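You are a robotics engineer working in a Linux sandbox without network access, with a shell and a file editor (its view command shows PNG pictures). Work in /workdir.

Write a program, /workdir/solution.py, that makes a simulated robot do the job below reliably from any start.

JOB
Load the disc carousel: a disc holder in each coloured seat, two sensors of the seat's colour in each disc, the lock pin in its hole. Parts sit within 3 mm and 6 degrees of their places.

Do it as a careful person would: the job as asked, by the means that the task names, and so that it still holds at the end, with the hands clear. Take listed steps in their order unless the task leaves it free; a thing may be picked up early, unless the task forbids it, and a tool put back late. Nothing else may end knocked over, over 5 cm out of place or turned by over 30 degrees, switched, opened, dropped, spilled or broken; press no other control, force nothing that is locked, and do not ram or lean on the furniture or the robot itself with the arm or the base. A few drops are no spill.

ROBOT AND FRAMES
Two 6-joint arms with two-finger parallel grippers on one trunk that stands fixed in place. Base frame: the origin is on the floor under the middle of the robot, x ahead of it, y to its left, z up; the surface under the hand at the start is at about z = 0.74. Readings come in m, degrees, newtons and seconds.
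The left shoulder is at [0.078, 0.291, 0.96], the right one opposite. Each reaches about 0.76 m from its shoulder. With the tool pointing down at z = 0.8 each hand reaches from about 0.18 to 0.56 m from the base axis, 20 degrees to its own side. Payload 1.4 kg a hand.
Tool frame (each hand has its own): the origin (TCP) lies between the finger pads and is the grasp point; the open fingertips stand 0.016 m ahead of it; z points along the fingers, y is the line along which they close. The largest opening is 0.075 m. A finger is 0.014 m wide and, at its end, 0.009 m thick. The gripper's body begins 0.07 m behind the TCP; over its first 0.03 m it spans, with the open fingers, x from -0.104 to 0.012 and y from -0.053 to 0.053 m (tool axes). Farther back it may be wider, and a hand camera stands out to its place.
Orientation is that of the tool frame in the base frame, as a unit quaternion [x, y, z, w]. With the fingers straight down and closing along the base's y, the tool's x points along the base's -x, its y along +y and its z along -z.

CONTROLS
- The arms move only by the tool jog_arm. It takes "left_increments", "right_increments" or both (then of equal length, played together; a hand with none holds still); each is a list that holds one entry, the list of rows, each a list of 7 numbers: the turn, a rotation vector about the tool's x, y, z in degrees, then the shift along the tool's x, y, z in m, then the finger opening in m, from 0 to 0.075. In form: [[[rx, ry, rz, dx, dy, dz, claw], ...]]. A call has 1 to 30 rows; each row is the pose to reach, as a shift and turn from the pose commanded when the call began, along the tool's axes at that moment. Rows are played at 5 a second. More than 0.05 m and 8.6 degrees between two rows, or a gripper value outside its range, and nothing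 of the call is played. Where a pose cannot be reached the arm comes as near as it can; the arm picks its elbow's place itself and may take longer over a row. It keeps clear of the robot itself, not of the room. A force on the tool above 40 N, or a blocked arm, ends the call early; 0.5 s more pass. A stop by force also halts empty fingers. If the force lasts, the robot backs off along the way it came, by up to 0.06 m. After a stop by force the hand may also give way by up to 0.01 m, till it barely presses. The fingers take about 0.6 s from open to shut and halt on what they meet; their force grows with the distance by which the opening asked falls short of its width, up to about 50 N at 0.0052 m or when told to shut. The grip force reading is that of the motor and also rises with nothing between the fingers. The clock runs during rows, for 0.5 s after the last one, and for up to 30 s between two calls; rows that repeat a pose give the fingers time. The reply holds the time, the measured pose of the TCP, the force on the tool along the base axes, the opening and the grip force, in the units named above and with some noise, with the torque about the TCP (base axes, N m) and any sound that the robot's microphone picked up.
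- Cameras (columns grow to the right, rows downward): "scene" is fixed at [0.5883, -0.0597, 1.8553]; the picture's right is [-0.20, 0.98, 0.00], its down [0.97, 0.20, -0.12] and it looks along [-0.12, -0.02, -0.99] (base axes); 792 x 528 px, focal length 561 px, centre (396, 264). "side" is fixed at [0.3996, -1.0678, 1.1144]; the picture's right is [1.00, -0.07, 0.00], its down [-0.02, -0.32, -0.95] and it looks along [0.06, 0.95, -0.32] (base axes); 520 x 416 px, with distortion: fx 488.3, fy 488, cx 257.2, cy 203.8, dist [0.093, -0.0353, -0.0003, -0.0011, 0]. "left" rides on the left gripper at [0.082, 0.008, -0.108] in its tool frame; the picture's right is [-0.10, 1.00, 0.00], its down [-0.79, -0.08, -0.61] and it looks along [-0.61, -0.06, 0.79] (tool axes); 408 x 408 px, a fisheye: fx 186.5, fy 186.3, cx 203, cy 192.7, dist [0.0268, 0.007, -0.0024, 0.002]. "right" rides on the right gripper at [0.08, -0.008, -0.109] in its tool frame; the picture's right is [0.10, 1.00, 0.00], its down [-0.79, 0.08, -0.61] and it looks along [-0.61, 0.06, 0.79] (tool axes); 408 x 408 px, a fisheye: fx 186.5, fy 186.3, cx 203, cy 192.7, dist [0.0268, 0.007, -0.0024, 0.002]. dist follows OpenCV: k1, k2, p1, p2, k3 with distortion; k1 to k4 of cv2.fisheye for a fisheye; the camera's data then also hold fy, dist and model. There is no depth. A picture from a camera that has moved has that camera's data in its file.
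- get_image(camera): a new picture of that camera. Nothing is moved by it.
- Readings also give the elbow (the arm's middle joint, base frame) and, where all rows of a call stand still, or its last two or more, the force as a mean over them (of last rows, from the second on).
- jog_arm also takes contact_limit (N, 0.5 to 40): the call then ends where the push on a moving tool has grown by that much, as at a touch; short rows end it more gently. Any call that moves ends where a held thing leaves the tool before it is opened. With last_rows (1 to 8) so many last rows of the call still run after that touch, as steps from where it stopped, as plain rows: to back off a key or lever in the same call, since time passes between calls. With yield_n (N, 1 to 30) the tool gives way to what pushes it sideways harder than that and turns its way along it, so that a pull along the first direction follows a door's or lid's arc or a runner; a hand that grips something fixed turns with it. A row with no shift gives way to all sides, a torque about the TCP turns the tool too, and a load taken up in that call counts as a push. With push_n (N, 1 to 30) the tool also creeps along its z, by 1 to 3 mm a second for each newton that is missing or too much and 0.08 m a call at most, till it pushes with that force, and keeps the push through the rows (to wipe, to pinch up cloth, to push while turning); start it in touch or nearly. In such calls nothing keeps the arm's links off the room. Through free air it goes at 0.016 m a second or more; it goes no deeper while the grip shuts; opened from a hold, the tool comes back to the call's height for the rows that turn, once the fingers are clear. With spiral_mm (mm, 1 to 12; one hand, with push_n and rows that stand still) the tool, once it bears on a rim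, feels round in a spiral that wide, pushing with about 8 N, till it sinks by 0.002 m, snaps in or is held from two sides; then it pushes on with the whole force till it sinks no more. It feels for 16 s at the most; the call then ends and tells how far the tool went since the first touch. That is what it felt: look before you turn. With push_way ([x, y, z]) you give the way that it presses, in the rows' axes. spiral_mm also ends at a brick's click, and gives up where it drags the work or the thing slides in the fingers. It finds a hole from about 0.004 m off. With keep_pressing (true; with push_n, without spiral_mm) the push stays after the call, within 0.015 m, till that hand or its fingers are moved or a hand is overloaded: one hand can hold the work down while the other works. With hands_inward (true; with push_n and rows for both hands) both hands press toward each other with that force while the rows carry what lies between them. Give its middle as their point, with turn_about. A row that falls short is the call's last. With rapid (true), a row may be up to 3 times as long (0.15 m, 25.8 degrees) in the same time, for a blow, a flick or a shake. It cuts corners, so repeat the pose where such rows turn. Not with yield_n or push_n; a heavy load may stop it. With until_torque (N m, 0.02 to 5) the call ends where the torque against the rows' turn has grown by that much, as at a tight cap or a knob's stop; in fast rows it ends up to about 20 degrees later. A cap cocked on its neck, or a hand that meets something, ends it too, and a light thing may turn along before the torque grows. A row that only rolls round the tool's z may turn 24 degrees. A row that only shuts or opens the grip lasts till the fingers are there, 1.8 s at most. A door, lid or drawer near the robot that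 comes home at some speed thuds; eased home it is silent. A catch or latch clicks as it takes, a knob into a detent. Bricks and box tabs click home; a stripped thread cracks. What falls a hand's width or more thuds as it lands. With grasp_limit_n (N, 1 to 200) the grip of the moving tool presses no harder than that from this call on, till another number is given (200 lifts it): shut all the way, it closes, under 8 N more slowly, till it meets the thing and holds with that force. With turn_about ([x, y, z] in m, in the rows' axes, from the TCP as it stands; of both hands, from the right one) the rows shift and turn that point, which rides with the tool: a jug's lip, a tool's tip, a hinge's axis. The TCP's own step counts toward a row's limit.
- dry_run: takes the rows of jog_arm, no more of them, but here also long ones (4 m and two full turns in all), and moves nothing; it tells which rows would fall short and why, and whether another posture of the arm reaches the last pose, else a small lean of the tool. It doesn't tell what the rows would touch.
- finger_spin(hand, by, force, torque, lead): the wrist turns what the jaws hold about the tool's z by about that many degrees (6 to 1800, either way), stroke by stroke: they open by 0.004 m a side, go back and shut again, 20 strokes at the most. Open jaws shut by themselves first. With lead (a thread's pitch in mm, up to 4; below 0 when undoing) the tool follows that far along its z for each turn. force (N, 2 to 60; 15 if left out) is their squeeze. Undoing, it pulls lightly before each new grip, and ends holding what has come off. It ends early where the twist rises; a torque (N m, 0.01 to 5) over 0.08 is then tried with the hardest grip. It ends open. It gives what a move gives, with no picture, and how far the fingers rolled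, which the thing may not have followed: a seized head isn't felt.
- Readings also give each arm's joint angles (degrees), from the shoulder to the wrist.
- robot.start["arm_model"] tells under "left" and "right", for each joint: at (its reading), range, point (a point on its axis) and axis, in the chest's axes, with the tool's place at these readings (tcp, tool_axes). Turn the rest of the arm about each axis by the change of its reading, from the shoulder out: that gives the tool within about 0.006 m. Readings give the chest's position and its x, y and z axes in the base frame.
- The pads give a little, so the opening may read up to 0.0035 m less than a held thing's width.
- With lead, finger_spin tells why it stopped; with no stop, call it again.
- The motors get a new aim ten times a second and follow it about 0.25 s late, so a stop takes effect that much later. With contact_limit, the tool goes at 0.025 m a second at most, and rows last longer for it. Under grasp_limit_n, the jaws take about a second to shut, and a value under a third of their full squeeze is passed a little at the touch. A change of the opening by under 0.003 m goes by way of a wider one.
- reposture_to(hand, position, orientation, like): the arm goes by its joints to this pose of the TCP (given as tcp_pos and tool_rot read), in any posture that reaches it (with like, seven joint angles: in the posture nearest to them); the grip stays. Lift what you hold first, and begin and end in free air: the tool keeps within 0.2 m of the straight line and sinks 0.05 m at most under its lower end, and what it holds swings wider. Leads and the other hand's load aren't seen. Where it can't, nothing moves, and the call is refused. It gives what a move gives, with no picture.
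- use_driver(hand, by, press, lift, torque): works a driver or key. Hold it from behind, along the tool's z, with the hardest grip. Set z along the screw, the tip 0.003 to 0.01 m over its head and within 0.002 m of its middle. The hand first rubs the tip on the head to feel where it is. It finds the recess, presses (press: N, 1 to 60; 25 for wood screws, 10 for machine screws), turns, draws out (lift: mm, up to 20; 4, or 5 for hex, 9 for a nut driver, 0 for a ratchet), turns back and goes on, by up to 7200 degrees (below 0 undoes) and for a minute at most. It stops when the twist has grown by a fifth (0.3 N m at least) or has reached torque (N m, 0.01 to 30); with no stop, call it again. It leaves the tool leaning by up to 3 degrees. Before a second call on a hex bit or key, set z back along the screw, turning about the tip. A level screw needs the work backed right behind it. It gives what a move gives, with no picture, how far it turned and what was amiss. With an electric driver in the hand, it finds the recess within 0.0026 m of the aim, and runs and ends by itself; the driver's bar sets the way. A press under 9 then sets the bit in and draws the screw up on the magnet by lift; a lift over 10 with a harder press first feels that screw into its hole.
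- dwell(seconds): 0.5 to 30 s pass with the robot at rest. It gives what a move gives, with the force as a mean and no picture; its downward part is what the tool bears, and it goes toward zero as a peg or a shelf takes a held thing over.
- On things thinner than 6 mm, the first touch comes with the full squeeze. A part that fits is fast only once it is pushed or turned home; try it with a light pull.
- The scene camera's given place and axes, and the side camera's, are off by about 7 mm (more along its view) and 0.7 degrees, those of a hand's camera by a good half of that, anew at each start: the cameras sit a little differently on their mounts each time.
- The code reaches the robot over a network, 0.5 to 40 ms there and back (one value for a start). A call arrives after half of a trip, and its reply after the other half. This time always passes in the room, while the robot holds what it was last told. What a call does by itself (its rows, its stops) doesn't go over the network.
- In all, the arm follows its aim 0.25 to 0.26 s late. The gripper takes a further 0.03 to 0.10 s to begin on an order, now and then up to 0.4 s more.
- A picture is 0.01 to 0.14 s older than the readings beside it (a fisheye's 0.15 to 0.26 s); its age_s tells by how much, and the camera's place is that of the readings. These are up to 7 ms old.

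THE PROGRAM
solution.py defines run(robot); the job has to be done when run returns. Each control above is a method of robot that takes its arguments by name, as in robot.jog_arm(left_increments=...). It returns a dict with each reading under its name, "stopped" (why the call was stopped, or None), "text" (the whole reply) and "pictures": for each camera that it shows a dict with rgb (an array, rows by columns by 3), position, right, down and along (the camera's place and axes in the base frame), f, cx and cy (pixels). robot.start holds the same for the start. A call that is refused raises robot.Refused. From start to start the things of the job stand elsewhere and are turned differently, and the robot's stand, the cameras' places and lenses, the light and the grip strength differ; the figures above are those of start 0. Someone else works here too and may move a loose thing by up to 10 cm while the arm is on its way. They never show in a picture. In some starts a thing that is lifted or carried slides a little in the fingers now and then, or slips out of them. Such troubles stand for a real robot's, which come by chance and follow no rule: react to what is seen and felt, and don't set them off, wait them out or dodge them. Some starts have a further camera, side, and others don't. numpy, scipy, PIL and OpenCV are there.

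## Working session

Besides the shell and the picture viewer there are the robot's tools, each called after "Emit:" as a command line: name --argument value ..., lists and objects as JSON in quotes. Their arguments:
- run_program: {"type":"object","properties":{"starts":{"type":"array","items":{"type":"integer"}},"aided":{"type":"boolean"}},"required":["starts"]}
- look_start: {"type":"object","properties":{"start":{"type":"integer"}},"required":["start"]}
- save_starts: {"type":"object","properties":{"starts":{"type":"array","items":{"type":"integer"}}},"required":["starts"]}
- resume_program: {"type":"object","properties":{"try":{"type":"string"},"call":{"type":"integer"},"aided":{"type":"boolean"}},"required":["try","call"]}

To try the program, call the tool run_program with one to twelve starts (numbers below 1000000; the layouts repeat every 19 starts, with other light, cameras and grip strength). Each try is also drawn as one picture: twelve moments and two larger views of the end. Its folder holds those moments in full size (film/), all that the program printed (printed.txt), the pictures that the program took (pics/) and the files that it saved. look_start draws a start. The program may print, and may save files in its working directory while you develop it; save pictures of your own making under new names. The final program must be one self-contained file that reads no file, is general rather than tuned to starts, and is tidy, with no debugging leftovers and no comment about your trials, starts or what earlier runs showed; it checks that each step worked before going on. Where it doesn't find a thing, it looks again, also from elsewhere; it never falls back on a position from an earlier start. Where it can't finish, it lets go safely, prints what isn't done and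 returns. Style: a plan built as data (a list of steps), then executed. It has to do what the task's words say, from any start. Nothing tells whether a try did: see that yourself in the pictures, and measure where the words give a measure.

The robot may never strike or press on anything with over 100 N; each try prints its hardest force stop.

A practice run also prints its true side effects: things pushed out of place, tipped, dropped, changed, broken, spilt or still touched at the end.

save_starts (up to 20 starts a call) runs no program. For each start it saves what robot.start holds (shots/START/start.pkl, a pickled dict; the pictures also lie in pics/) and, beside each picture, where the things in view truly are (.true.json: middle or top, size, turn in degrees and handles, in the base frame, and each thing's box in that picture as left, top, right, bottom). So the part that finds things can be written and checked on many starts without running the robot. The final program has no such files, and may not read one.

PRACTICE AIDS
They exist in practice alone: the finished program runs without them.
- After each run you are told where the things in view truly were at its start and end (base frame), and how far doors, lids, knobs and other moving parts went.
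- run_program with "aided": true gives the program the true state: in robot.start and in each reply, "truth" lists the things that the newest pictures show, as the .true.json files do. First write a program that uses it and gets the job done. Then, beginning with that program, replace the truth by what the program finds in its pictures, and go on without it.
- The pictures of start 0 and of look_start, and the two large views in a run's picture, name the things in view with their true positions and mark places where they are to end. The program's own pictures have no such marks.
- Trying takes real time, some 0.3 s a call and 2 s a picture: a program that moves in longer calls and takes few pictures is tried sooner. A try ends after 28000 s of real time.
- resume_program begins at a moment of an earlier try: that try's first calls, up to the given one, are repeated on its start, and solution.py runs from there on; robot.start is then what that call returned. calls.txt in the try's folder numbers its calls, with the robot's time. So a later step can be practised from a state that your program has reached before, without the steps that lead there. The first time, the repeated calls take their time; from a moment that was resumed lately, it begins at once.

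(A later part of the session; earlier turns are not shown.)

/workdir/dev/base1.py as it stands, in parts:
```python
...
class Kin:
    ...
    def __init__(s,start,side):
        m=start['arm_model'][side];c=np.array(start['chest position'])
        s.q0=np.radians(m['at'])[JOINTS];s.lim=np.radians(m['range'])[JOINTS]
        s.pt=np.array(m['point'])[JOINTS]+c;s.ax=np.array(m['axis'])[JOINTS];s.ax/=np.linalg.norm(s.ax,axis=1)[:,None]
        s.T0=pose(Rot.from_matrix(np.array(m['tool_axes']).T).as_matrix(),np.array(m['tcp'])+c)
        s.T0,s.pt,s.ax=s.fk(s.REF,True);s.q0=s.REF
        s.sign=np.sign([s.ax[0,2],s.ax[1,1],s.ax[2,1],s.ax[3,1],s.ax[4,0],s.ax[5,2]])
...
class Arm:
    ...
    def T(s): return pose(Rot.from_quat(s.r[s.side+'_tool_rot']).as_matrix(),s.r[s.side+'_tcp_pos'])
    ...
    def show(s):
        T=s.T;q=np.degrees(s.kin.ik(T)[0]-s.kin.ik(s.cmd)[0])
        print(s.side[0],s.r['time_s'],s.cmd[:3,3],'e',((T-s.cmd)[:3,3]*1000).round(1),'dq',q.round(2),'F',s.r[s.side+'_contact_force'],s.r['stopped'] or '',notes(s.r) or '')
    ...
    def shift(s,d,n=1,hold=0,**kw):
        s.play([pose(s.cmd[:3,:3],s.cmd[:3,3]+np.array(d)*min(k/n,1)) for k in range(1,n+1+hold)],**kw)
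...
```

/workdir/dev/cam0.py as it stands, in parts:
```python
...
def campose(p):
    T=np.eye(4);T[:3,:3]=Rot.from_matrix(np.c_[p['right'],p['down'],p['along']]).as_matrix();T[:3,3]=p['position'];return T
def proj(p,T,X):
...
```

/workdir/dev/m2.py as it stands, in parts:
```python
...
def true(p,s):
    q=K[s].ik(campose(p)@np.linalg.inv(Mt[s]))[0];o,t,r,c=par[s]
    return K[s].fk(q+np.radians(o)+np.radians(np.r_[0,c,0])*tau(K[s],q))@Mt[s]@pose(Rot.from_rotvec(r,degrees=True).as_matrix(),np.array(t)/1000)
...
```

View /workdir/tmp/a.png

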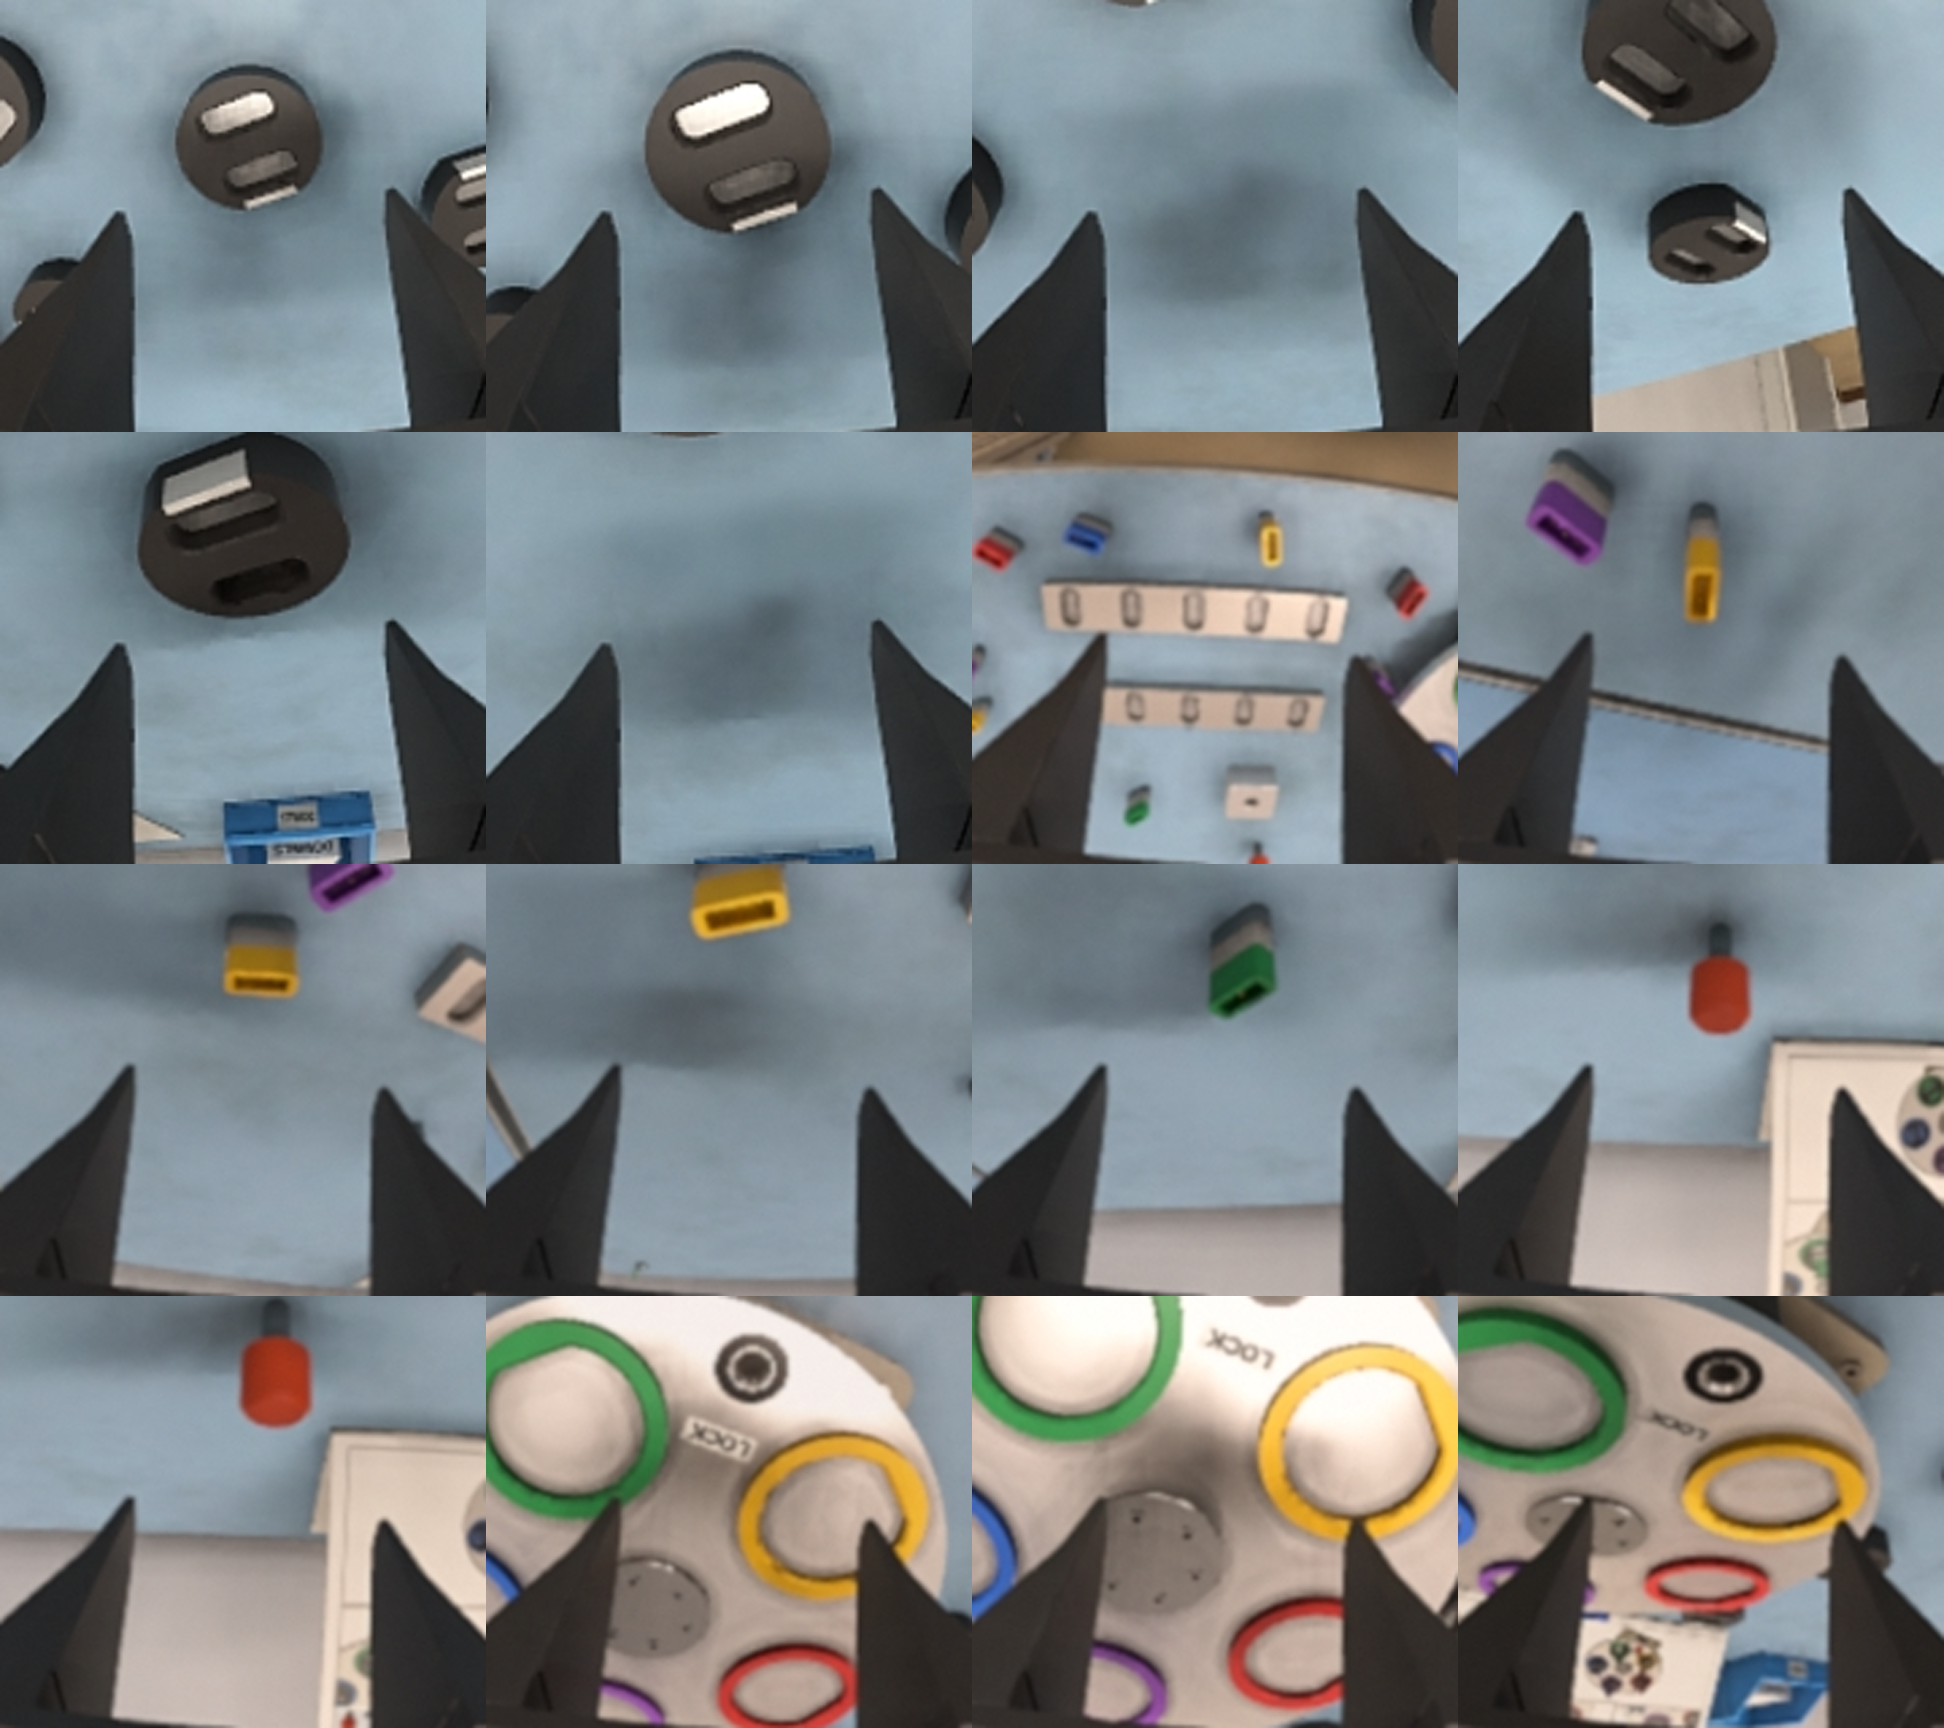

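```bash
cd /workdir; cat > dev/col0.py <<'E'
from cam0 import *
import json,collections
S=collections.defaultdict(list);TB=[]
for s in range(19):
    st=pickle.load(open(f'shots/{s}/start.pkl','rb'))
    for c in ('scene','left','right'):
        p=st['pictures'][c];im=p['rgb'].astype(float)
        th=json.load(open(f'shots/{s}/pics/000_{c}.true.json'))['things']
        X=np.stack(np.broadcast_arrays(np.arange(0.3,0.6,0.01)[:,None],np.arange(-0.5,0.3,0.01)[None],0.74),-1).reshape(-1,3)
        uv=proj(p,campose(p),X).round().astype(int);ok=(uv>0).all(1)&(uv[:,0]<im.shape[1])&(uv[:,1]<im.shape[0])
        px=im[uv[ok,1],uv[ok,0]];px=px[(px[:,2]>px[:,0]*1.08)&(px[:,1]>70)]
        tb=np.median(px,0);TB.append((s,c,tb,len(px)/ok.sum()))
        for t in th:
            l,tp,r,b=t['box'];q=im[max(tp,0):b,max(l,0):r].reshape(-1,3)
            if len(q)<40: continue
            if 'disc' in t['name']:
                S['disc',c=='scene'].append(np.r_[np.percentile(q.max(1),[10,30,45])/tb.max()]);continue
            u=np.log((q+8)/(tb+8));ch=u-u.mean(1,keepdims=True);m=np.linalg.norm(ch,axis=1)
            k=np.argsort(-m)[:len(q)//6];v=np.median(ch[k],0)
            S[t['name'],c=='scene'].append(np.r_[np.degrees(np.arctan2(np.sqrt(3)*(v[1]-v[2]),2*v[0]-v[1]-v[2])),np.linalg.norm(v),np.median(q[k],0)])
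for k in sorted(S):
    a=np.array(S[k]);print(k,len(a),'\n',np.percentile(a,[3,25,50,75,97],axis=0).T[:3].round(2),np.median(a,0)[2:])
for s,c,tb,f in TB: print(s,c,tb,round(f,2),end=' | ')
E
python3 dev/col0.py
```

```text
Traceback (most recent call last):
  File "/workdir/dev/col0.py", line 14, in <module>
    l,tp,r,b=t['box'];q=im[max(tp,0):b,max(l,0):r].reshape(-1,3)
             ~^^^^^^^
KeyError: 'box'
```

```bash
cd /workdir; sed -i "s/        for t in th:/        for t in [t for t in th if 'box' in t]:/" dev/col0.py; python3 dev/col0.py
```

```text
('blue-top sensor', False) 64 
 [[-147.84 -145.02 -143.67 -140.31   34.04]
 [   0.26    0.48    0.54    0.62    0.74]
 [  29.62   35.62   41.     50.5   145.65]] [ 41.  70. 126.]
('blue-top sensor', True) 38 
 [[-148.19 -146.58 -141.37 -132.58 -123.05]
 [   0.24    0.38    0.57    0.72    0.79]
 [  21.11   26.5    35.25   50.75   76.67]] [ 35.25  61.   117.  ]
('disc', False) 178 
 [[0.18 0.24 0.28 0.37 0.57]
 [0.29 0.37 0.4  0.49 0.75]
 [0.38 0.43 0.5  0.66 0.92]] [0.4962]
('disc', True) 91 
 [[0.18 0.26 0.34 0.44 0.57]
 [0.33 0.42 0.47 0.51 0.63]
 [0.37 0.44 0.5  0.55 0.69]] [0.4973]
('green-top sensor', False) 64 
 [[ 35.17 122.61 128.76 132.14 136.91]
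 [  0.19   0.35   0.47   0.54   0.62]
 [ 26.67  33.38  41.75  57.12 115.97]] [41.75 97.5  64.  ]
('green-top sensor', True) 38 
 [[ 84.25 110.83 119.48 128.02 135.14]
 [  0.3    0.41   0.53   0.59   0.7 ]
 [ 19.16  29.    35.75  51.25  91.58]] [35.75 88.5  51.  ]
('lock pin', False) 29 
 [[-14.26  18.09  18.82  19.95  24.79]
 [  0.44   1.07   1.13   1.21   1.26]
 [131.02 162.   176.   194.   216.6 ]] [176.  64.  41.]
('lock pin', True) 18 
 [[ 14.51  17.66  19.72  21.5   21.87]
 [  0.8    1.09   1.25   1.33   1.36]
 [144.3  166.25 181.   201.25 234.49]] [181.   58.5  31.5]
('purple-top sensor', False) 65 
 [[-66.39 -61.59 -59.25 -56.68  21.66]
 [  0.16   0.35   0.39   0.47   0.53]
 [ 58.88  70.    81.    95.   120.88]] [ 81.   55.  104.5]
('purple-top sensor', True) 37 
 [[-61.   -58.93 -57.51 -54.65 -45.54]
 [  0.3    0.39   0.51   0.55   0.62]
 [ 51.72  67.5   73.    83.   112.88]] [73. 43. 95.]
('red-top sensor', False) 71 
 [[-129.69    3.47    4.65    6.75   35.26]
 [   0.18    0.7     0.83    0.94    1.05]
 [  64.9   103.    122.    145.25  172.85]] [122.  50.  54.]
('red-top sensor', True) 37 
 [[  3.47   4.92   5.97   7.25  10.08]
 [  0.62   0.82   0.86   1.05   1.15]
 [ 89.36 111.   118.5  136.   165.28]] [118.5  43.   42. ]
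('yellow-top sensor', False) 63 
 [[ 31.18  41.53  44.11  45.48  47.34]
 [  0.49   0.77   0.93   1.09   1.29]
 [100.72 129.   143.   160.75 203.21]] [143. 114.  49.]
('yellow-top sensor', True) 34 
 [[ 40.01  43.26  45.66  47.74  49.81]
 [  0.68   0.94   1.26   1.5    1.81]
 [108.98 126.   136.25 150.38 172.63]] [136.25 101.25  24.5 ]
0 scene [131. 152. 164.] 0.6 | 0 left [146. 166. 177.] 0.54 | 0 right [147. 161. 172.] 0.49 | 1 scene [123. 145. 156.] 0.6 | 1 left [133. 142. 146.] 0.45 | 1 right [126. 146. 153.] 0.61 | 2 scene [106. 128. 149.] 0.55 | 2 left [131. 156. 182.] 0.6 | 2 right [125. 146. 170.] 0.56 | 3 scene [145. 163. 177.] 0.6 | 3 left [166. 192. 215.] 0.58 | 3 right [172. 201. 223.] 0.58 | 4 scene [140. 164. 187.] 0.66 | 4 left [163.  189.5 214. ] 0.51 | 4 right [163. 194. 218.] 0.54 | 5 scene [140. 158. 178.] 0.61 | 5 left [124.5 147.  166. ] 0.54 | 5 right [135. 156. 175.] 0.49 | 6 scene [127. 150. 171.] 0.62 | 6 left [125. 147. 168.] 0.56 | 6 right [144. 165. 184.] 0.51 | 7 scene [135.  160.  174.5] 0.6 | 7 left [121. 150. 164.] 0.55 | 7 right [143. 171. 187.] 0.6 | 8 scene [148. 178. 197.] 0.62 | 8 left [143. 175. 197.] 0.64 | 8 right [149. 184. 210.] 0.64 | 9 scene [115. 135. 153.] 0.54 | 9 left [119. 141. 160.] 0.6 | 9 right [130. 155. 177.] 0.61 | 10 scene [104. 124. 141.] 0.61 | 10 left [119.5 143.  161. ] 0.58 | 10 right [113. 134. 154.] 0.55 | 11 scene [145. 157. 159.] 0.2 | 11 left [138. 159. 169.] 0.53 | 11 right [156. 176. 178.] 0.46 | 12 scene [110. 131. 140.] 0.61 | 12 left [120. 145. 159.] 0.53 | 12 right [138. 166. 184.] 0.58 | 13 scene [126. 145. 157.] 0.56 | 13 left [118. 134. 143.] 0.52 | 13 right [125. 141. 148.] 0.48 | 14 scene [151. 173. 187.] 0.51 | 14 left [136. 162. 179.] 0.55 | 14 right [141. 163. 182.] 0.56 | 15 scene [131. 157.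 174.] 0.53 | 15 left [120. 142. 157.] 0.49 | 15 right [158. 188. 211.] 0.57 | 16 scene [181. 198. 211.] 0.49 | 16 left [183. 202. 209.] 0.49 | 16 right [158.5 176.  189. ] 0.54 | 17 scene [129. 144. 159.] 0.63 | 17 left [116. 114. 147.] 0.03 | 17 right [120. 140. 154.] 0.5 | 18 scene [134. 162. 178.] 0.57 | 18 left [142. 172. 197.] 0.6 | 18 right [142. 170. 191.] 0.57 | 
```

```bash
mkdir -p /workdir/src && cd /workdir/src && cat > p1_shapes.py <<'E'
"""Load the disc carousel: five disc holders, two sensors in each, then the lock pin.

All work is done in the carousel's frame: origin on the table under its axle, x towards
the purple seat, z up. Lengths are in metres. The motors' readings are some degrees off,
so each arm is calibrated on the coloured seats, and every grasp and every insertion is
aimed with the hand's camera.
"""
from collections import namedtuple
from dataclasses import dataclass

import cv2
import numpy as np
from scipy import ndimage
from scipy.spatial.transform import Rotation

MM = 0.001
DEG = np.pi / 180
X, Y, Z = np.eye(3)


class Trouble(Exception):
    """A step did not work."""


# ---------------------------------------------------------------- poses

def turn(axis, angle):
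    """Rotation matrices about one unit axis."""
    x, y, z = axis
    cross = np.array([[0, -z, y], [z, 0, -x], [-y, x, 0]])
    angle = np.asarray(angle, float)[..., None, None]
    return np.eye(3) + np.sin(angle) * cross + (1 - np.cos(angle)) * (cross @ cross)


def pose(rotation=np.eye(3), position=(0, 0, 0)):
    position = np.asarray(position, float)
    frames = np.zeros(np.broadcast_shapes(rotation.shape[:-2], position.shape[:-1]) + (4, 4))
    frames[..., :3, :3], frames[..., :3, 3], frames[..., 3, 3] = rotation, position, 1
    return frames


def inverse(frame):
    return np.linalg.inv(frame)


def moved(frame, points):
    """The points of a frame, in its parent frame."""
    return points @ np.swapaxes(frame[..., :3, :3], -1, -2) + frame[..., None, :3, 3]


def lifted(frame, height):
    return pose(position=height * Z) @ frame


def standing(x, y, z=0.0, yaw=0.0):
    return pose(turn(Z, yaw), (x, y, z))


def yaw_of(frame):
    return np.arctan2(frame[1, 0], frame[0, 0])


def nudge(steps):
    """The frames of (shift, rotation vector) six-vectors."""
    steps = np.asarray(steps, float)
    rotation = Rotation.from_rotvec(steps[..., 3:].reshape(-1, 3)).as_matrix()
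    return pose(rotation.reshape(steps.shape[:-1] + (3, 3)), steps[..., :3])


def steps_of(frames):
    """The inverse of nudge."""
    vectors = Rotation.from_matrix(frames[..., :3, :3].reshape(-1, 3, 3)).as_rotvec()
    return np.concatenate([frames[..., :3, 3], vectors.reshape(frames.shape[:-2] + (3,))], -1)


def pointing(heading, tilt):
    """Tool axes with the fingers down, tilted towards a heading; they close across it."""
    return turn(Z, heading) @ turn(Y, -np.asarray(tilt)) @ np.diag([-1.0, 1.0, -1.0])


def unit(vectors):
    return vectors / (np.linalg.norm(vectors, axis=-1, keepdims=True) + 1e-12)


# ---------------------------------------------------------------- shapes

class Section:
    """A convex cross-section: a box with round corners, cut off at x = flat (all in mm)."""

    def __init__(self, half_x, half_y, corner=0.0, flat=np.inf):
        self.half, self.corner, self.flat = np.array([half_x, half_y]) * MM, corner * MM, flat * MM
        angles = (np.arange(144) + 0.5) * 2.5 * DEG
        points = 1.5 * self.half * np.c_[np.cos(angles), np.sin(angles)]
        for _ in range(2):
            slopes = [self.gap(points + step) - self.gap(points - step) for step in np.eye(2) * 1e-5]
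            self.normals = unit(np.stack(slopes, -1))
            for _ in range(30):
                points = points * (1 - self.gap(points) / self.half.max() / 1.5)[:, None]
        self.points = points

    def gap(self, points):
        """The distance of points from the section; below zero inside it."""
        beyond = np.abs(points[..., :2]) - self.half + self.corner
        u, v = beyond[..., 0], beyond[..., 1]
        box = np.hypot(np.maximum(u, 0), np.maximum(v, 0)) + np.minimum(np.maximum(u, v), 0)
        return np.maximum(box - self.corner, points[..., 0] - self.flat)

    def prism(self, low, high):
        return np.vstack([np.c_[self.points[::4], np.full(36, z)] for z in (low, high)])


def circle(radius, flat=np.inf):
    return Section(radius, radius, radius, flat)


TABLE_HEIGHT = 0.74
PLATE, PLATE_TOP = circle(136), 48 * MM
RING, SEAT, RING_TOP = circle(37.2), circle(30.1, flat=26.6), PLATE_TOP + 2.5 * MM
SEAT_FLOOR = PLATE_TOP - 1.4 * MM
SEATS = {colour: standing(0, 0, SEAT_FLOOR, 72 * DEG * index) @ standing(92 * MM, 0)
         for index, colour in enumerate(("purple", "red", "yellow", "green", "blue"))}
DISC, DISC_HEIGHT = circle(29, flat=25), 20 * MM
MARK, MARK_PLACE = Section(1.65, 11), 23.4 * MM
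SLOT, SLOT_DEPTH = Section(6.5, 15, 5), 9 * MM
SLOTS = {"inner": standing(-13 * MM, 0, DISC_HEIGHT - SLOT_DEPTH),
         "outer": standing(13 * MM, 0, DISC_HEIGHT - SLOT_DEPTH)}
PIN_SHAFT = circle(4.5)
LOCK_DEPTH = 24 * MM
LOCK = standing(-116 * MM, 0, PLATE_TOP - LOCK_DEPTH)

# A kind of part: its bulk, the piece of it that is told by colour, and where it is gripped.
Kind = namedtuple("Kind", "name bulk height head head_low grip_height")
DISC_KIND = Kind("disc holder", DISC, DISC_HEIGHT, DISC, 0.0, 15 * MM)
SENSOR_KIND = Kind("sensor", Section(5.5, 14, 3), 36 * MM, Section(5.5, 12.5, 2), 22 * MM, 29.5 * MM)
PIN_KIND = Kind("lock pin", circle(11.5), 46 * MM, circle(11), 24 * MM, 36 * MM)

# The parts by colour: kind, number, paint, and hue and saturation against the table's colour.
Sort = namedtuple("Sort", "kind count paint hue saturation")
SORTS = {"black": Sort(DISC_KIND, 5, None, None, None),
         "green": Sort(SENSOR_KIND, 2, (55, 150, 75), 125, 0.55),
         "blue": Sort(SENSOR_KIND, 2, (55, 105, 205), -138, 0.55),
         "purple": Sort(SENSOR_KIND, 2, (150, 70, 180), -59, 0.40),
         "red": Sort(SENSOR_KIND, 2, (210, 55, 55), 3, 0.95),
         "yellow": Sort(SENSOR_KIND, 2, (235, 180, 45), 36, 0.80),
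         "orange": Sort(PIN_KIND, 1, (230, 80, 35), 11, 1.2)}

# An upright prism that the hand keeps clear of; its top may rise along its x.
Obstacle = namedtuple("Obstacle", "section frame top rise", defaults=(0.0,))
STATION = [Obstacle(PLATE, standing(0, 0), RING_TOP),
           Obstacle(Section(136, 76), standing(0, 0), 12 * MM),
           Obstacle(Section(20, 111), standing(-3 * MM, -292 * MM), 13 * MM),
           Obstacle(Section(20, 111), standing(-95 * MM, -292 * MM), 13 * MM),
           Obstacle(Section(24, 24), standing(91 * MM, -235 * MM), 31 * MM),
           Obstacle(Section(120, 95), standing(395 * MM, 390 * MM), 130 * MM)]

# A finger's sections along the tool's z: z, near edge, far edge, thickness.
FINGER = MM * np.array([[17, 6.1, -6.2, 2.4], [8, 6.5, -14.2, 3.7], [0, 6.4, -20.3, 5.1],
                        [-10, 6.4, -26.5, 7.0], [-20, 7.1, -32.8, 10.3], [-32, 6.9, -40.7, 15.4],
                        [-44, 7.3, -49.9, 20.1], [-50, 12, -90, 23], [-70, 12, -90, 23]])
PAD = 10 * MM * Z
WIDEST = 75 * MM


def finger_at(heights):
    return [np.interp(-heights, -FINGER[:, 0], column) for column in FINGER[:, 1:].T]


def finger_points(opening, heights, across):
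    """Points of both fingers, by finger and height."""
    near, far, thickness = finger_at(heights)
    x = near[:, None] + (far - near)[:, None] * np.linspace(0, 1, across)
    faces = [np.stack(np.broadcast_arrays(x, y, heights[:, None]), -1)
             for y in (opening / 2, opening / 2 + thickness[:, None])]
    finger = np.concatenate(faces, 1)
    return np.stack([finger, finger * (1, -1, 1)])


def box_points(low, high, counts):
    axes = [np.linspace(*span) for span in zip(low, high, counts)]
    return MM * np.stack(np.meshgrid(*axes), -1).reshape(-1, 3)


BODY = box_points((-104, -53, -70), (12, 53, -100), (7, 7, 2))
CAMERA_BOX = box_points((72, -22, -134), (105, 22, -103), (3, 3, 2))


def hand_points(opening):
    heights = MM * np.array([17, 12, 6, 0, -8, -16, -25, -35, -44, -50])
    return np.vstack([finger_points(opening, heights, 4).reshape(-1, 3), BODY, CAMERA_BOX])


@dataclass(eq=False)
class Part:
    colour: str
    frame: np.ndarray
    grain: float = np.inf
    match: float = 0.0
    place: tuple = None

    @property
    def kind(self):
        return SORTS[self.colour].kind

    @property
    def obstacle(self):
        return Obstacle(self.kind.bulk, self.frame, self.frame[2, 3] + self.kind.height)

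    def distance(self, other):
        return np.linalg.norm(self.frame[:2, 3] - other.frame[:2, 3])


E
cat > p2_vision.py <<'E'
# ---------------------------------------------------------------- pictures

def camera_pose(picture):
    axes = np.c_[picture["right"], picture["down"], picture["along"]]
    return pose(Rotation.from_matrix(axes).as_matrix(), picture["position"])


class View:
    """A picture, its camera's pose, and which of its pixels are hidden."""

    def __init__(self, picture, frame):
        self.lens, self.frame = picture, frame
        self.rgb = picture["rgb"].astype(np.float32)
        self.hidden = np.zeros(self.rgb.shape[:2], np.uint8)

    def pixels(self, points):
        """Where points given in the camera's frame show."""
        lens, across, depth = self.lens, points[..., :2], points[..., 2:]
        focal = np.array([lens["f"], lens.get("fy", lens["f"])])
        centre = np.array([lens["cx"], lens["cy"]])
        if lens.get("model") != "fisheye":
            return focal * across / np.maximum(depth, MM) + centre - 0.5
        radius = np.hypot(across[..., :1], across[..., 1:]) + 1e-12
        angle = np.minimum(np.arctan2(radius, depth), 1.6)
        return focal * across / radius * angle * np.polyval([*lens["dist"][::-1], 1], angle ** 2) + centre

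    def project(self, points):
        return self.pixels((points - self.frame[:3, 3]) @ self.frame[:3, :3])

    def cover(self, solids):
        """A mask of the pixels of convex solids, each given by its corners."""
        mask = np.zeros_like(self.hidden)
        for corners in solids:
            outline = cv2.convexHull(np.rint(self.project(corners) * 16).astype(np.int32))
            cv2.fillConvexPoly(mask, outline, 1, shift=4)
        return mask

    def sample(self, pixels, hidden):
        """The colours at pixels, and whether they are in sight."""
        pixels = pixels.astype(np.float32)
        colours = cv2.remap(self.rgb, pixels, None, cv2.INTER_CUBIC)
        return colours, cv2.remap(hidden, pixels, None, cv2.INTER_NEAREST, borderValue=1) == 0

    def plan(self, low, high, height, step):
        """A level plane's grid points and their pixels; rows run along x."""
        x, y = [np.arange(a, b, step) for a, b in zip(low, high)]
        grid = np.stack(np.broadcast_arrays(x[:, None], y[None, :], height), -1)
        return grid, self.project(grid)


def hand_solids(tool, opening):
    fingers = finger_points(opening, FINGER[:, 0], 2)
    pieces = [finger[k:k + 2].reshape(-1, 3) for finger in fingers for k in range(len(FINGER) - 1)]
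    return [moved(tool, piece) for piece in pieces + [BODY]]


def solid_of(part):
    return moved(part.frame, part.kind.bulk.prism(0, part.kind.height))


# ---------------------------------------------------------------- edges

# An edge is a row: point, direction along it, direction outward, and the tint that fades outward.
BRIGHT = np.ones(3) / np.sqrt(3)


def tint_of(colour):
    paint = SORTS[colour].paint
    return -BRIGHT if paint is None else unit(paint - np.mean(paint))


def edge_rows(points, along, outward, tint):
    return np.stack(np.broadcast_arrays(points, along, outward, tint), 1)


def level_edges(points, heights, normals, tint):
    outward = np.c_[normals, np.zeros(len(normals))]
    return edge_rows(np.c_[points, heights], np.cross(Z, outward), outward, tint)


def moved_edges(frame, edges):
    edges = edges.copy()
    edges[:, :3] = edges[:, :3] @ frame[:3, :3].T
    edges[:, 0] += frame[:3, 3]
    return edges


def solid_edges(section, low, high, eye, tint):
    """The outline of a prism as it is seen from a point above it."""
    facing = ((eye[:2] - section.points) * section.normals).sum(1) > 0
    edges = [level_edges(section.points, np.where(facing, low, high), section.normals, tint)[::3]]
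    heights = np.arange(low + 2 * MM, high - 1.5 * MM, 2.5 * MM)
    for index in np.flatnonzero(facing != np.roll(facing, 1)):
        points = np.c_[np.tile(section.points[index], (len(heights), 1)), heights]
        side = unit(np.cross(np.r_[eye[:2] - section.points[index], 0], Z))
        edges.append(edge_rows(points, Z, side * np.sign(side[:2] @ section.points[index]), tint))
    return np.concatenate(edges)


def pocket_edges(section, low, high, eye, tint):
    """The outline of what is seen of a pocket's floor; the tint is the floor's."""
    near = ((eye[:2] - section.points) * section.normals).sum(1) > 0
    own, other = np.where(near, high, low), np.where(near, low, high)
    through = eye[:2] + (section.points - eye[:2]) * ((eye[2] - other) / (eye[2] - own))[:, None]
    seen = section.gap(through) < -np.where(near, 0.1, 0.05) * (high - low)
    return level_edges(section.points, own, section.normals, tint)[::3][seen[::3]]


def seat_edges(eye):
    edges = []
    for colour, seat in SEATS.items():
        local, top = moved(inverse(seat), eye[None])[0], RING_TOP - SEAT_FLOOR
        ring = solid_edges(RING, PLATE_TOP - SEAT_FLOOR, top, local, tint_of(colour))
        floor = pocket_edges(SEAT, 0, top, local, -tint_of(colour))
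        edges.append(moved_edges(seat, np.concatenate([ring, floor])))
    return np.concatenate(edges)


def part_edges(colour, eye, seated=False):
    """The edges of a part in its own frame, for an eye given in that frame."""
    kind = SORTS[colour].kind
    edges = solid_edges(kind.head, kind.head_low, kind.height, eye, tint_of(colour))
    if kind is not DISC_KIND:
        return edges
    x, y, z = edges[:, 0].T
    marked = (x > DISC.flat - MM) & (np.abs(y) < 12.5 * MM) & (z > 0)
    edges = [edges[~marked & ~(seated & (z < 6 * MM))]]
    mark = solid_edges(MARK, kind.height, kind.height, eye, BRIGHT)
    edges.append(moved_edges(standing(MARK_PLACE, 0), mark[mark[:, 2, 0] < 0.5]))
    for slot in SLOTS.values():
        local = moved(inverse(slot), eye[None])[0]
        edges.append(moved_edges(slot, pocket_edges(SLOT, 0, SLOT_DEPTH, local, BRIGHT))[::2])
    return np.concatenate(edges)


def finger_edges(opening):
    """The outline of the fingers as the hand's camera sees it, in the tool frame."""
    heights = np.arange(13, -42, -2.5) * MM
    near, far, thickness = finger_at(heights)
    outer = np.c_[near, opening / 2 + thickness, heights]
    inner = np.c_[far, np.full(len(far), opening / 2), heights][heights > -28 * MM]
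    tip = np.array([[near[0], opening / 2 + 1.2 * MM, FINGER[0, 0]]])
    edges = np.concatenate([edge_rows(outer, np.gradient(outer, axis=0), Y, -BRIGHT),
                            edge_rows(inner, np.gradient(inner, axis=0), -Y, -BRIGHT),
                            edge_rows(tip, Y, Z, -BRIGHT)])
    mirrored = edges.copy()
    mirrored[:, :3, 1] *= -1
    return np.concatenate([edges, mirrored])


def trace(view, hidden, frame, edges, reach):
    """Look across each edge, up to reach pixels, for the fall of its tint.

    The frame is the edges' in the camera's. Gives the edges' points that were found,
    the pixels and normals at which they were, and how many edges were in sight.
    """
    points = moved(frame, edges[:, 0])
    start = view.pixels(points)
    along, outward = [view.pixels(points + 1e-5 * unit(edges[:, k]) @ frame[:3, :3].T) - start
                      for k in (1, 2)]
    normals = unit(along[:, ::-1] * (1, -1))
    normals *= np.sign((normals * outward).sum(1, keepdims=True))
    offsets = np.arange(-reach - 2, reach + 2.01, 0.25)
    colours, seen = view.sample(start[:, None] + offsets[:, None] * normals[:, None], hidden)
    tinted = (colours * edges[:, None, 3]).sum(-1)
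    fall = -4 * ndimage.gaussian_filter1d(tinted, 2.5, axis=1, order=1)
    seen = ndimage.minimum_filter1d(seen.astype(np.uint8), 13, axis=1) > 0
    peaks = (fall >= np.roll(fall, 1, 1)) & (fall >= np.roll(fall, -1, 1)) & (fall > 4) & seen
    merit = np.where(peaks & (np.abs(offsets) <= reach), fall / (1 + (offsets / reach) ** 2), 0)
    found = np.flatnonzero(merit.max(1) > 0)
    best = merit[found].argmax(1)
    before, at, after = [fall[found, best + k] for k in (-1, 0, 1)]
    offset = offsets[best] + 0.125 * (before - after) / (before - 2 * at + after - 1e-9)
    pixels = start[found] + offset[:, None] * normals[found]
    return edges[found, 0], pixels, normals[found], seen[:, len(offsets) // 2].sum()


Fit = namedtuple("Fit", "steps information matched share")


def fit_edges(sights, spread, reaches):
    """The six-vector, near zero by the given spread, that lays edges on their pictures.

    A sight is a view, its hidden pixels, a function from six-vectors to the edges' frames
    in the camera's frame, and a function from the eye's place in that frame to the edges.
    """
    spread = np.diag(spread) if np.ndim(spread) == 1 else spread
    state, probes = np.zeros(6), np.vstack([np.zeros(6), 1e-6 * np.eye(6)])
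    for reach in reaches:
        traces = []
        for view, hidden, frames, edges in sights:
            frame = frames(spread @ state)
            traces.append(trace(view, hidden, frame, edges(inverse(frame)[:3, 3]), reach))
        for _ in range(3):
            misses = np.hstack([((view.pixels(moved(frames(spread @ state + probes), points))
                                  - pixels) * normals).sum(-1)
                                for (view, _, frames, _), (points, pixels, normals, _) in zip(sights, traces)])
            miss, slopes = misses[0], (misses[1:] - misses[0]) / 1e-6
            tolerance = reach / 4
            weights = 1 / (tolerance ** 2 + miss ** 2) / 4
            information = (slopes * weights) @ slopes.T
            state = state - np.linalg.solve(spread.T @ information @ spread + np.eye(6),
                                            spread.T @ (slopes @ (weights * miss)) + state)
    matched = int((np.abs(miss) < 0.8).sum())
    return Fit(spread @ state, information, matched, matched / max(sum(t[3] for t in traces), 1))


def fit_part(view, hidden, colour, frame, spread, reaches, seated=False):
    """A part's frame fitted to its edges; the spread is along and about its own axes."""
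    relative = inverse(view.frame) @ frame
    sight = (view, hidden, lambda steps: relative @ nudge(steps), lambda eye: part_edges(colour, eye, seated))
    fit = fit_edges([sight], np.array(spread), reaches)
    return frame @ nudge(fit.steps), fit


# ---------------------------------------------------------------- finding things

def peak_of(scores):
    return np.unravel_index(scores.argmax(), scores.shape)


def round_kernel(inner, outer, step):
    span = np.arange(-round(outer / step), round(outer / step) + 1) * step
    radius = np.hypot(span[:, None], span[None, :])
    kernel = ((radius >= inner) & (radius <= outer)).astype(np.float32)
    return kernel / kernel.sum()


def find_seats(view, centre, half, yaws):
    """The carousel's frame, roughly, from where the five coloured rings show."""
    step = 3 * MM
    grid, pixels = view.plan(np.subtract(centre, half), np.add(centre, half), RING_TOP, step)
    colours, seen = view.sample(pixels, view.hidden)
    rings = {}
    for colour in SEATS:
        tinted = (colours @ tint_of(colour) * seen).astype(np.float32)
        band, inside, outside = [cv2.filter2D(tinted, -1, round_kernel(a * MM, b * MM, step))
                                 for a, b in ((29.5, 37.5), (0, 25), (40, 44))]
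        rings[colour] = np.sqrt(np.maximum(band - (inside + outside) / 2, 0))
    best = (-1, None)
    for yaw in yaws:
        scores = sum(ndimage.shift(rings[colour], -(turn(Z, yaw) @ seat[:3, 3])[:2] / step, order=0)
                     for colour, seat in SEATS.items())
        if scores.max() > best[0]:
            best = (scores.max(), standing(*grid[peak_of(scores)][:2], 0, yaw))
    return best[1]


def table_colour(view, hidden):
    """The table's colour in a view."""
    _, pixels = view.plan((-0.17, -0.5), (0.2, 0.5), 0, 8 * MM)
    colours, seen = view.sample(pixels, hidden)
    colours = colours[seen & (colours.min(-1) > 50)]
    if len(colours) < 50:
        return np.array([140.0, 160.0, 175.0])
    warmth = colours[:, 0] / colours[:, 2]
    return np.median(colours[warmth <= np.percentile(warmth, 60)], 0)


def likeness(colours, table, colour):
    """How well pixels agree with a sort of part, or with the table: from 0 to 1."""
    relative = (np.maximum(colours, 0) + 4) / (table + 4)
    red, green, blue = np.moveaxis(relative, -1, 0)
    brightness = (red + green + blue) / 3
    chroma = ((2 * red - green - blue) / np.sqrt(6) + 1j * (green - blue) / np.sqrt(2)) / brightness
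    if colour == "table":
        return np.clip(3 - np.abs(chroma) / 0.04, 0, 1) * np.clip((brightness - 0.45) / 0.15, 0, 1)
    if colour == "black":
        return np.clip((0.68 - brightness) / 0.12, 0, 1) * np.clip(4 - np.abs(chroma) / 0.12, 0, 1)
    sort = SORTS[colour]
    off_hue = np.abs(np.angle(chroma * np.exp(-1j * sort.hue * DEG))) / DEG
    leeway = 11 if abs(sort.hue) < 45 else 22
    return np.clip(np.abs(chroma) / sort.saturation * 4 - 1.3, 0, 1) * np.clip(2 - off_hue / leeway, 0, 1)


def overlap(view, hidden, table, colour, frames):
    """How well a part at each of some frames explains the colours round it: from 0 to 1."""
    kind = SORTS[colour].kind
    middle = (kind.head_low + kind.height) / 2
    centre, half = frames[0][:3, 3], kind.head.half.max() + 12 * MM
    _, pixels = view.plan(centre[:2] - half, centre[:2] + half, centre[2] + middle, half / 20)
    colours, seen = view.sample(pixels, hidden)
    alike = likeness(colours, table, colour)[seen]
    scores = []
    for frame in frames:
        corners = view.project(moved(frame, kind.head.prism(kind.head_low, kind.height)))
        outline = cv2.convexHull(corners.astype(np.float32))[:, 0]
        normals = unit(np.roll(outline, -1, 0) - outline)[:, ::-1] * (1, -1)
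        depth = (pixels[seen] @ normals.T - (outline * normals).sum(1)).max(1, initial=-np.inf)
        inside = np.clip(0.5 - depth, 0, 1)
        scores.append(np.minimum(inside, alike).sum() / (np.maximum(inside, alike).sum() + 1e-6))
    return np.array(scores) * min(1.0, seen.mean() / 0.6)


def mark_yaw(view, hidden, frame):
    """The yaw at which a disc's white mark and slots show best."""
    yaws = np.arange(0, 360, 4) * DEG
    mark = box_points((23, -9, 20), (24, 9, 20), (2, 7, 1))
    beside = np.vstack([box_points((19, side * 16, 20), (21, side * 17, 20), (2, 2, 1)) for side in (-1, 1)]
                       + [box_points((-23.5, -9, 20), (-25, 9, 20), (2, 5, 1)),
                          box_points((0, -20, 20), (0, 20, 20), (1, 9, 1))])
    frames = pose(turn(Z, yaws), frame[:3, 3])
    levels = []
    for points in (mark, beside):
        colours, seen = view.sample(view.project(moved(frames, points)), hidden)
        levels.append((colours.min(-1) * seen).sum(1) / np.maximum(seen.sum(1), 4))
    return yaws[np.argmax(levels[0] - levels[1])]


def examine(view, hidden, table, colour, frame):
    """The part that stands about at a frame, fitted to its outline."""
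    kind = SORTS[colour].kind
    grain = np.linalg.norm(frame[:3, 3] - view.frame[:3, 3]) / view.lens["f"]
    reach = np.clip(4 * MM / grain, 2, 6)
    if kind is DISC_KIND:
        frame = standing(*frame[:3, 3], mark_yaw(view, hidden, frame))
        frame, _ = fit_part(view, hidden, colour, frame, (4 * MM, 4 * MM, 0, 0, 0, 0), (reach, 2))
        frame = standing(*frame[:3, 3], mark_yaw(view, hidden, frame))
    elif kind is SENSOR_KIND:
        frames = [standing(*frame[:3, 3], yaw) for yaw in np.arange(0, 180, 12) * DEG]
        frame = frames[overlap(view, hidden, table, colour, frames).argmax()]
    spread = (3 * MM, 3 * MM, 0, 0, 0, 0 if kind is PIN_KIND else 10 * DEG)
    frame, fit = fit_part(view, hidden, colour, frame, spread, (reach, 2.5, 2, 1.5))
    return Part(colour, frame, grain, overlap(view, hidden, table, colour, [frame])[0] * np.sqrt(fit.share))


def find_parts(view, hidden, low, high, colours=SORTS):
    """The parts that stand on the table within a rectangle, with how well each matches."""
    step, rim = 2 * MM, 50 * MM
    table = table_colour(view, hidden)
    plans, parts = {}, []
    for colour in colours:
        kind = SORTS[colour].kind
        if kind not in plans:
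            height = (kind.head_low + kind.height) / 2
            grid, pixels = view.plan(np.subtract(low, rim), np.add(high, rim), height, step)
            shown, seen = view.sample(pixels, hidden)
            size = kind.head.half.max()
            around = cv2.filter2D(likeness(shown, table, "table") * seen, -1,
                                  round_kernel(size + 7 * MM, size + 18 * MM, step))
            within = ((grid[..., :2] > low) & (grid[..., :2] < high)).all(-1)
            plans[kind] = grid, shown, seen, within & (around > 0.2), size
        grid, shown, seen, possible, size = plans[kind]
        alike = likeness(shown, table, colour) * seen
        core = round_kernel(0, 26 * MM, step) if kind is DISC_KIND else round_kernel(0, 10 * MM, step)
        scores = cv2.GaussianBlur(cv2.filter2D(alike, -1, core), (0, 0), 1.5) * possible
        for _ in range(SORTS[colour].count + 2):
            if scores.max() < 0.3:
                break
            centre = grid[peak_of(scores)]
            scores[np.linalg.norm(grid - centre, axis=-1) < 1.6 * size] = 0
            parts.append(examine(view, hidden, table, colour, standing(*centre[:2])))
    return parts


def find_card(view):
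    """The instruction card that leans behind the carousel, as an obstacle, or None."""
    step = 2 * MM
    grid, pixels = view.plan((0.14, -0.5), (0.42, 0.5), 0, step)
    colours, seen = view.sample(pixels, view.hidden)
    plain = likeness(colours, table_colour(view, view.cover([PLATE.prism(0, RING_TOP)])), "table")
    other = ((plain < 0.5) & seen).astype(np.uint8)
    other = cv2.morphologyEx(other, cv2.MORPH_CLOSE, np.ones((1, 9)))
    other = cv2.morphologyEx(other, cv2.MORPH_OPEN, np.ones((6, 90)))
    rows = np.flatnonzero(other[:, np.abs(grid[0, :, 1]) < 0.25].mean(1) > 0.35)
    if not len(rows):
        return None
    span = grid[0, other[rows[0]:rows[0] + 8].any(0), 1]
    frame = standing(grid[rows[0], 0, 0] + 0.15, (span.min() + span.max()) / 2)
    return Obstacle(Section(150, np.ptp(span) / 2 / MM + 10), frame, 0.275, 1.8)


def locate_carousel(picture):
    """The scene camera's view in the carousel's frame, and that frame in the base frame."""
    table = standing(0, 0, TABLE_HEIGHT)
    view = View(picture, inverse(table) @ camera_pose(picture))
    rough = find_seats(view, (0.42, 0.0), (0.36, 0.5), np.arange(-180, 180, 3) * DEG)
    relative = inverse(view.frame) @ rough
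    sight = (view, view.hidden, lambda steps: relative @ nudge(steps), seat_edges)
    fit = fit_edges([sight], np.array([6 * MM, 6 * MM, 0, 0, 0, 3 * DEG]), (4, 3, 2, 2))
    view.frame = inverse(relative @ nudge(fit.steps))
    return (view, table @ rough @ nudge(fit.steps)) if fit.matched > 120 else (None, None)


E
cd /workdir; cat > dev/lib.py <<'E'
import glob,pickle,json,time,sys
for f in sorted(glob.glob('/workdir/src/p[0-9]*.py')): exec(compile(open(f).read(),f,'exec'))
np.set_printoptions(precision=4,suppress=True,linewidth=200)
def sv(n,im): cv2.imwrite('/workdir/tmp/'+n,np.ascontiguousarray(im[...,::-1]) if im.ndim==3 else im)
def truth(s):
    names={}
    for c in ('scene','side','left','right'):
        for t in json.load(open(f'/workdir/shots/{s}/pics/000_{c}.true.json'))['things']: names[(t['name'],tuple(t['centre']))]=t
    return [tpart(t) for t in names.values()]
def tpart(t):
    n=t['name'];col='black' if 'disc' in n else 'orange' if 'pin' in n else n.split('-')[0]
    F=standing(*t['centre'][:2],t['centre'][2]-t['size'][2]/2,t['yaw']*DEG)
    return Part(col,F)
def big(view,s=3): return cv2.resize(view.lens['rgb'],None,fx=s,fy=s,interpolation=cv2.INTER_CUBIC)
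def dots(im,uv,s=3,col=(255,0,255)):
    for u in (uv+.5)*s-.5:
        if np.abs(u).max()<5000: cv2.circle(im,(int(round(u[0]*16)),int(round(u[1]*16))),12,col,-1,cv2.LINE_AA,4)
    return im
def drawpart(im,view,p,s=3,col=(255,0,255),seated=False):
    e=part_edges(p.colour,(inverse(p.frame)@view.frame)[:3,3],seated)
    return dots(im,view.project(moved(p.frame,e[:,0])),s,col)
E
cat > dev/t1.py <<'E'
from lib import *
out=[]
for s in range(19):
    st=pickle.load(open(f'shots/{s}/start.pkl','rb'));t=time.time()
    view,C=locate_carousel(st['pictures']['scene']);t1=time.time()
    card=find_card(view)
    hid=view.cover([PLATE.prism(0,RING_TOP)])
    P=find_parts(view,hid,(-0.2,-0.62),(0.3,0.62));t2=time.time()
    T=truth(s)
    for p in T: p.frame=inverse(C)@p.frame
    good=[];bad=[];seen=set();ye=[]
    for p in P:
        m=[q for q in T if q.colour==p.colour and q.distance(p)<0.015]
        if m:
            good.append(p.match);seen.add(m[0])
            if p.colour!='orange': ye.append((p.colour[:3],int(((yaw_of(p.frame)-yaw_of(m[0].frame))/DEG)%(360 if p.colour=='black' else 180))))
        else: bad.append((p.colour,round(p.match,2),p.frame[:2,3].round(2).tolist()))
    print(s,C[:2,3].round(3),round(yaw_of(C)/DEG,1),'t',round(t1-t,1),round(t2-t1,1),'card',card and (card.frame[:2,3]-[0.15,0]).round(3),card and card.section.half[1].round(3),'good',np.sort(good)[[0,1,2,-1]].round(2),'miss',[(q.colour,q.frame[:2,3].round(2).tolist()) for q in T if q not in seen],'\n   bad',[b for b in bad if b[1]>0.2],'\n   ',[y[1] for y in ye])
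    im=big(view,2)
    for p in P: drawpart(im,view,p,2)
    if card: dots(im,view.project(moved(card.frame,np.c_[card.section.points,np.zeros(144)])),2,(255,0,0))
    sv(f's{s}.png',im)
    out.append((C,card))
pickle.dump([(C,c and (c.frame,c.section.half)) for C,c in out],open('tmp/car2.pkl','wb'))
E
python3 dev/t1.py
```

```text
Traceback (most recent call last):
  File "/workdir/dev/t1.py", line 18, in <module>
    print(s,C[:2,3].round(3),round(yaw_of(C)/DEG,1),'t',round(t1-t,1),round(t2-t1,1),'card',card and (card.frame[:2,3]-[0.15,0]).round(3),card and card.section.half[1].round(3),'good',np.sort(good)[[0,1,2,-1]].round(2),'miss',[(q.colour,q.frame[:2,3].round(2).tolist()) for q in T if q not in seen],'\n   bad',[b for b in bad if b[1]>0.2],'\n   ',[y[1] for y in ye])
                                                                                                                                                                                        ~~~~~~~~~~~~~^^^^^^^^^^^^
IndexError: index 1 is out of bounds for axis 0 with size 1
```

```bash
cd /workdir; cat > dev/t0.py <<'E'
from lib import *
for S in (DISC,SLOT,MARK,SENSOR_KIND.head,SEAT): print(np.abs(S.gap(S.points)).max(),S.points[[0,10,36,70]],S.normals[[0,10,36,70]])
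st=pickle.load(open(f'shots/0/start.pkl','rb'))
view,C=locate_carousel(st['pictures']['scene']);print(C)
hid=view.cover([PLATE.prism(0,RING_TOP)]);tb=table_colour(view,hid);print(tb)
sv('a.png',np.vstack([np.hstack([view.lens['rgb'],np.dstack([likeness(view.rgb,tb,'table')]*3)*255]),np.hstack([np.dstack([likeness(view.rgb,tb,c) for c in cs])*255 for cs in (('red','green','blue'),('orange','yellow','black'))])]).astype(np.uint8))
E
python3 dev/t0.py
```

```text
3.469446951953614e-18 [[ 0.025   0.0005]
 [ 0.025   0.0123]
 [-0.0006  0.029 ]
 [-0.0289  0.0019]] [[ 1.      0.    ]
 [ 1.      0.    ]
 [-0.0218  0.9998]
 [-0.9979  0.0654]]
2.3736550919251087e-12 [[ 0.0065  0.0003]
 [ 0.0065  0.0074]
 [-0.0001  0.015 ]
 [-0.0065  0.001 ]] [[ 1.  0.]
 [ 1.  0.]
 [ 0.  1.]
 [-1.  0.]]
9.443825761531674e-07 [[ 0.0017  0.0002]
 [ 0.0017  0.0054]
 [-0.      0.011 ]
 [-0.0017  0.0007]] [[ 1.  0.]
 [ 1.  0.]
 [ 0.  1.]
 [-1.  0.]]
1.3730284270652149e-12 [[ 0.0055  0.0003]
 [ 0.0055  0.0062]
 [-0.0001  0.0125]
 [-0.0055  0.0008]] [[ 1.  0.]
 [ 1.  0.]
 [ 0.  1.]
 [-1.  0.]]
3.469446951953614e-18 [[ 0.0266  0.0006]
 [ 0.0266  0.0131]
 [-0.0007  0.0301]
 [-0.03    0.002 ]] [[ 1.      0.    ]
 [ 1.      0.    ]
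 [-0.0218  0.9998]
 [-0.9979  0.0654]]
[[ 1.      0.0046  0.      0.4853]
 [-0.0046  1.      0.     -0.1328]
 [ 0.      0.      1.      0.74  ]
 [ 0.      0.      0.      1.    ]]
[132.1682 155.5937 169.9296]
```

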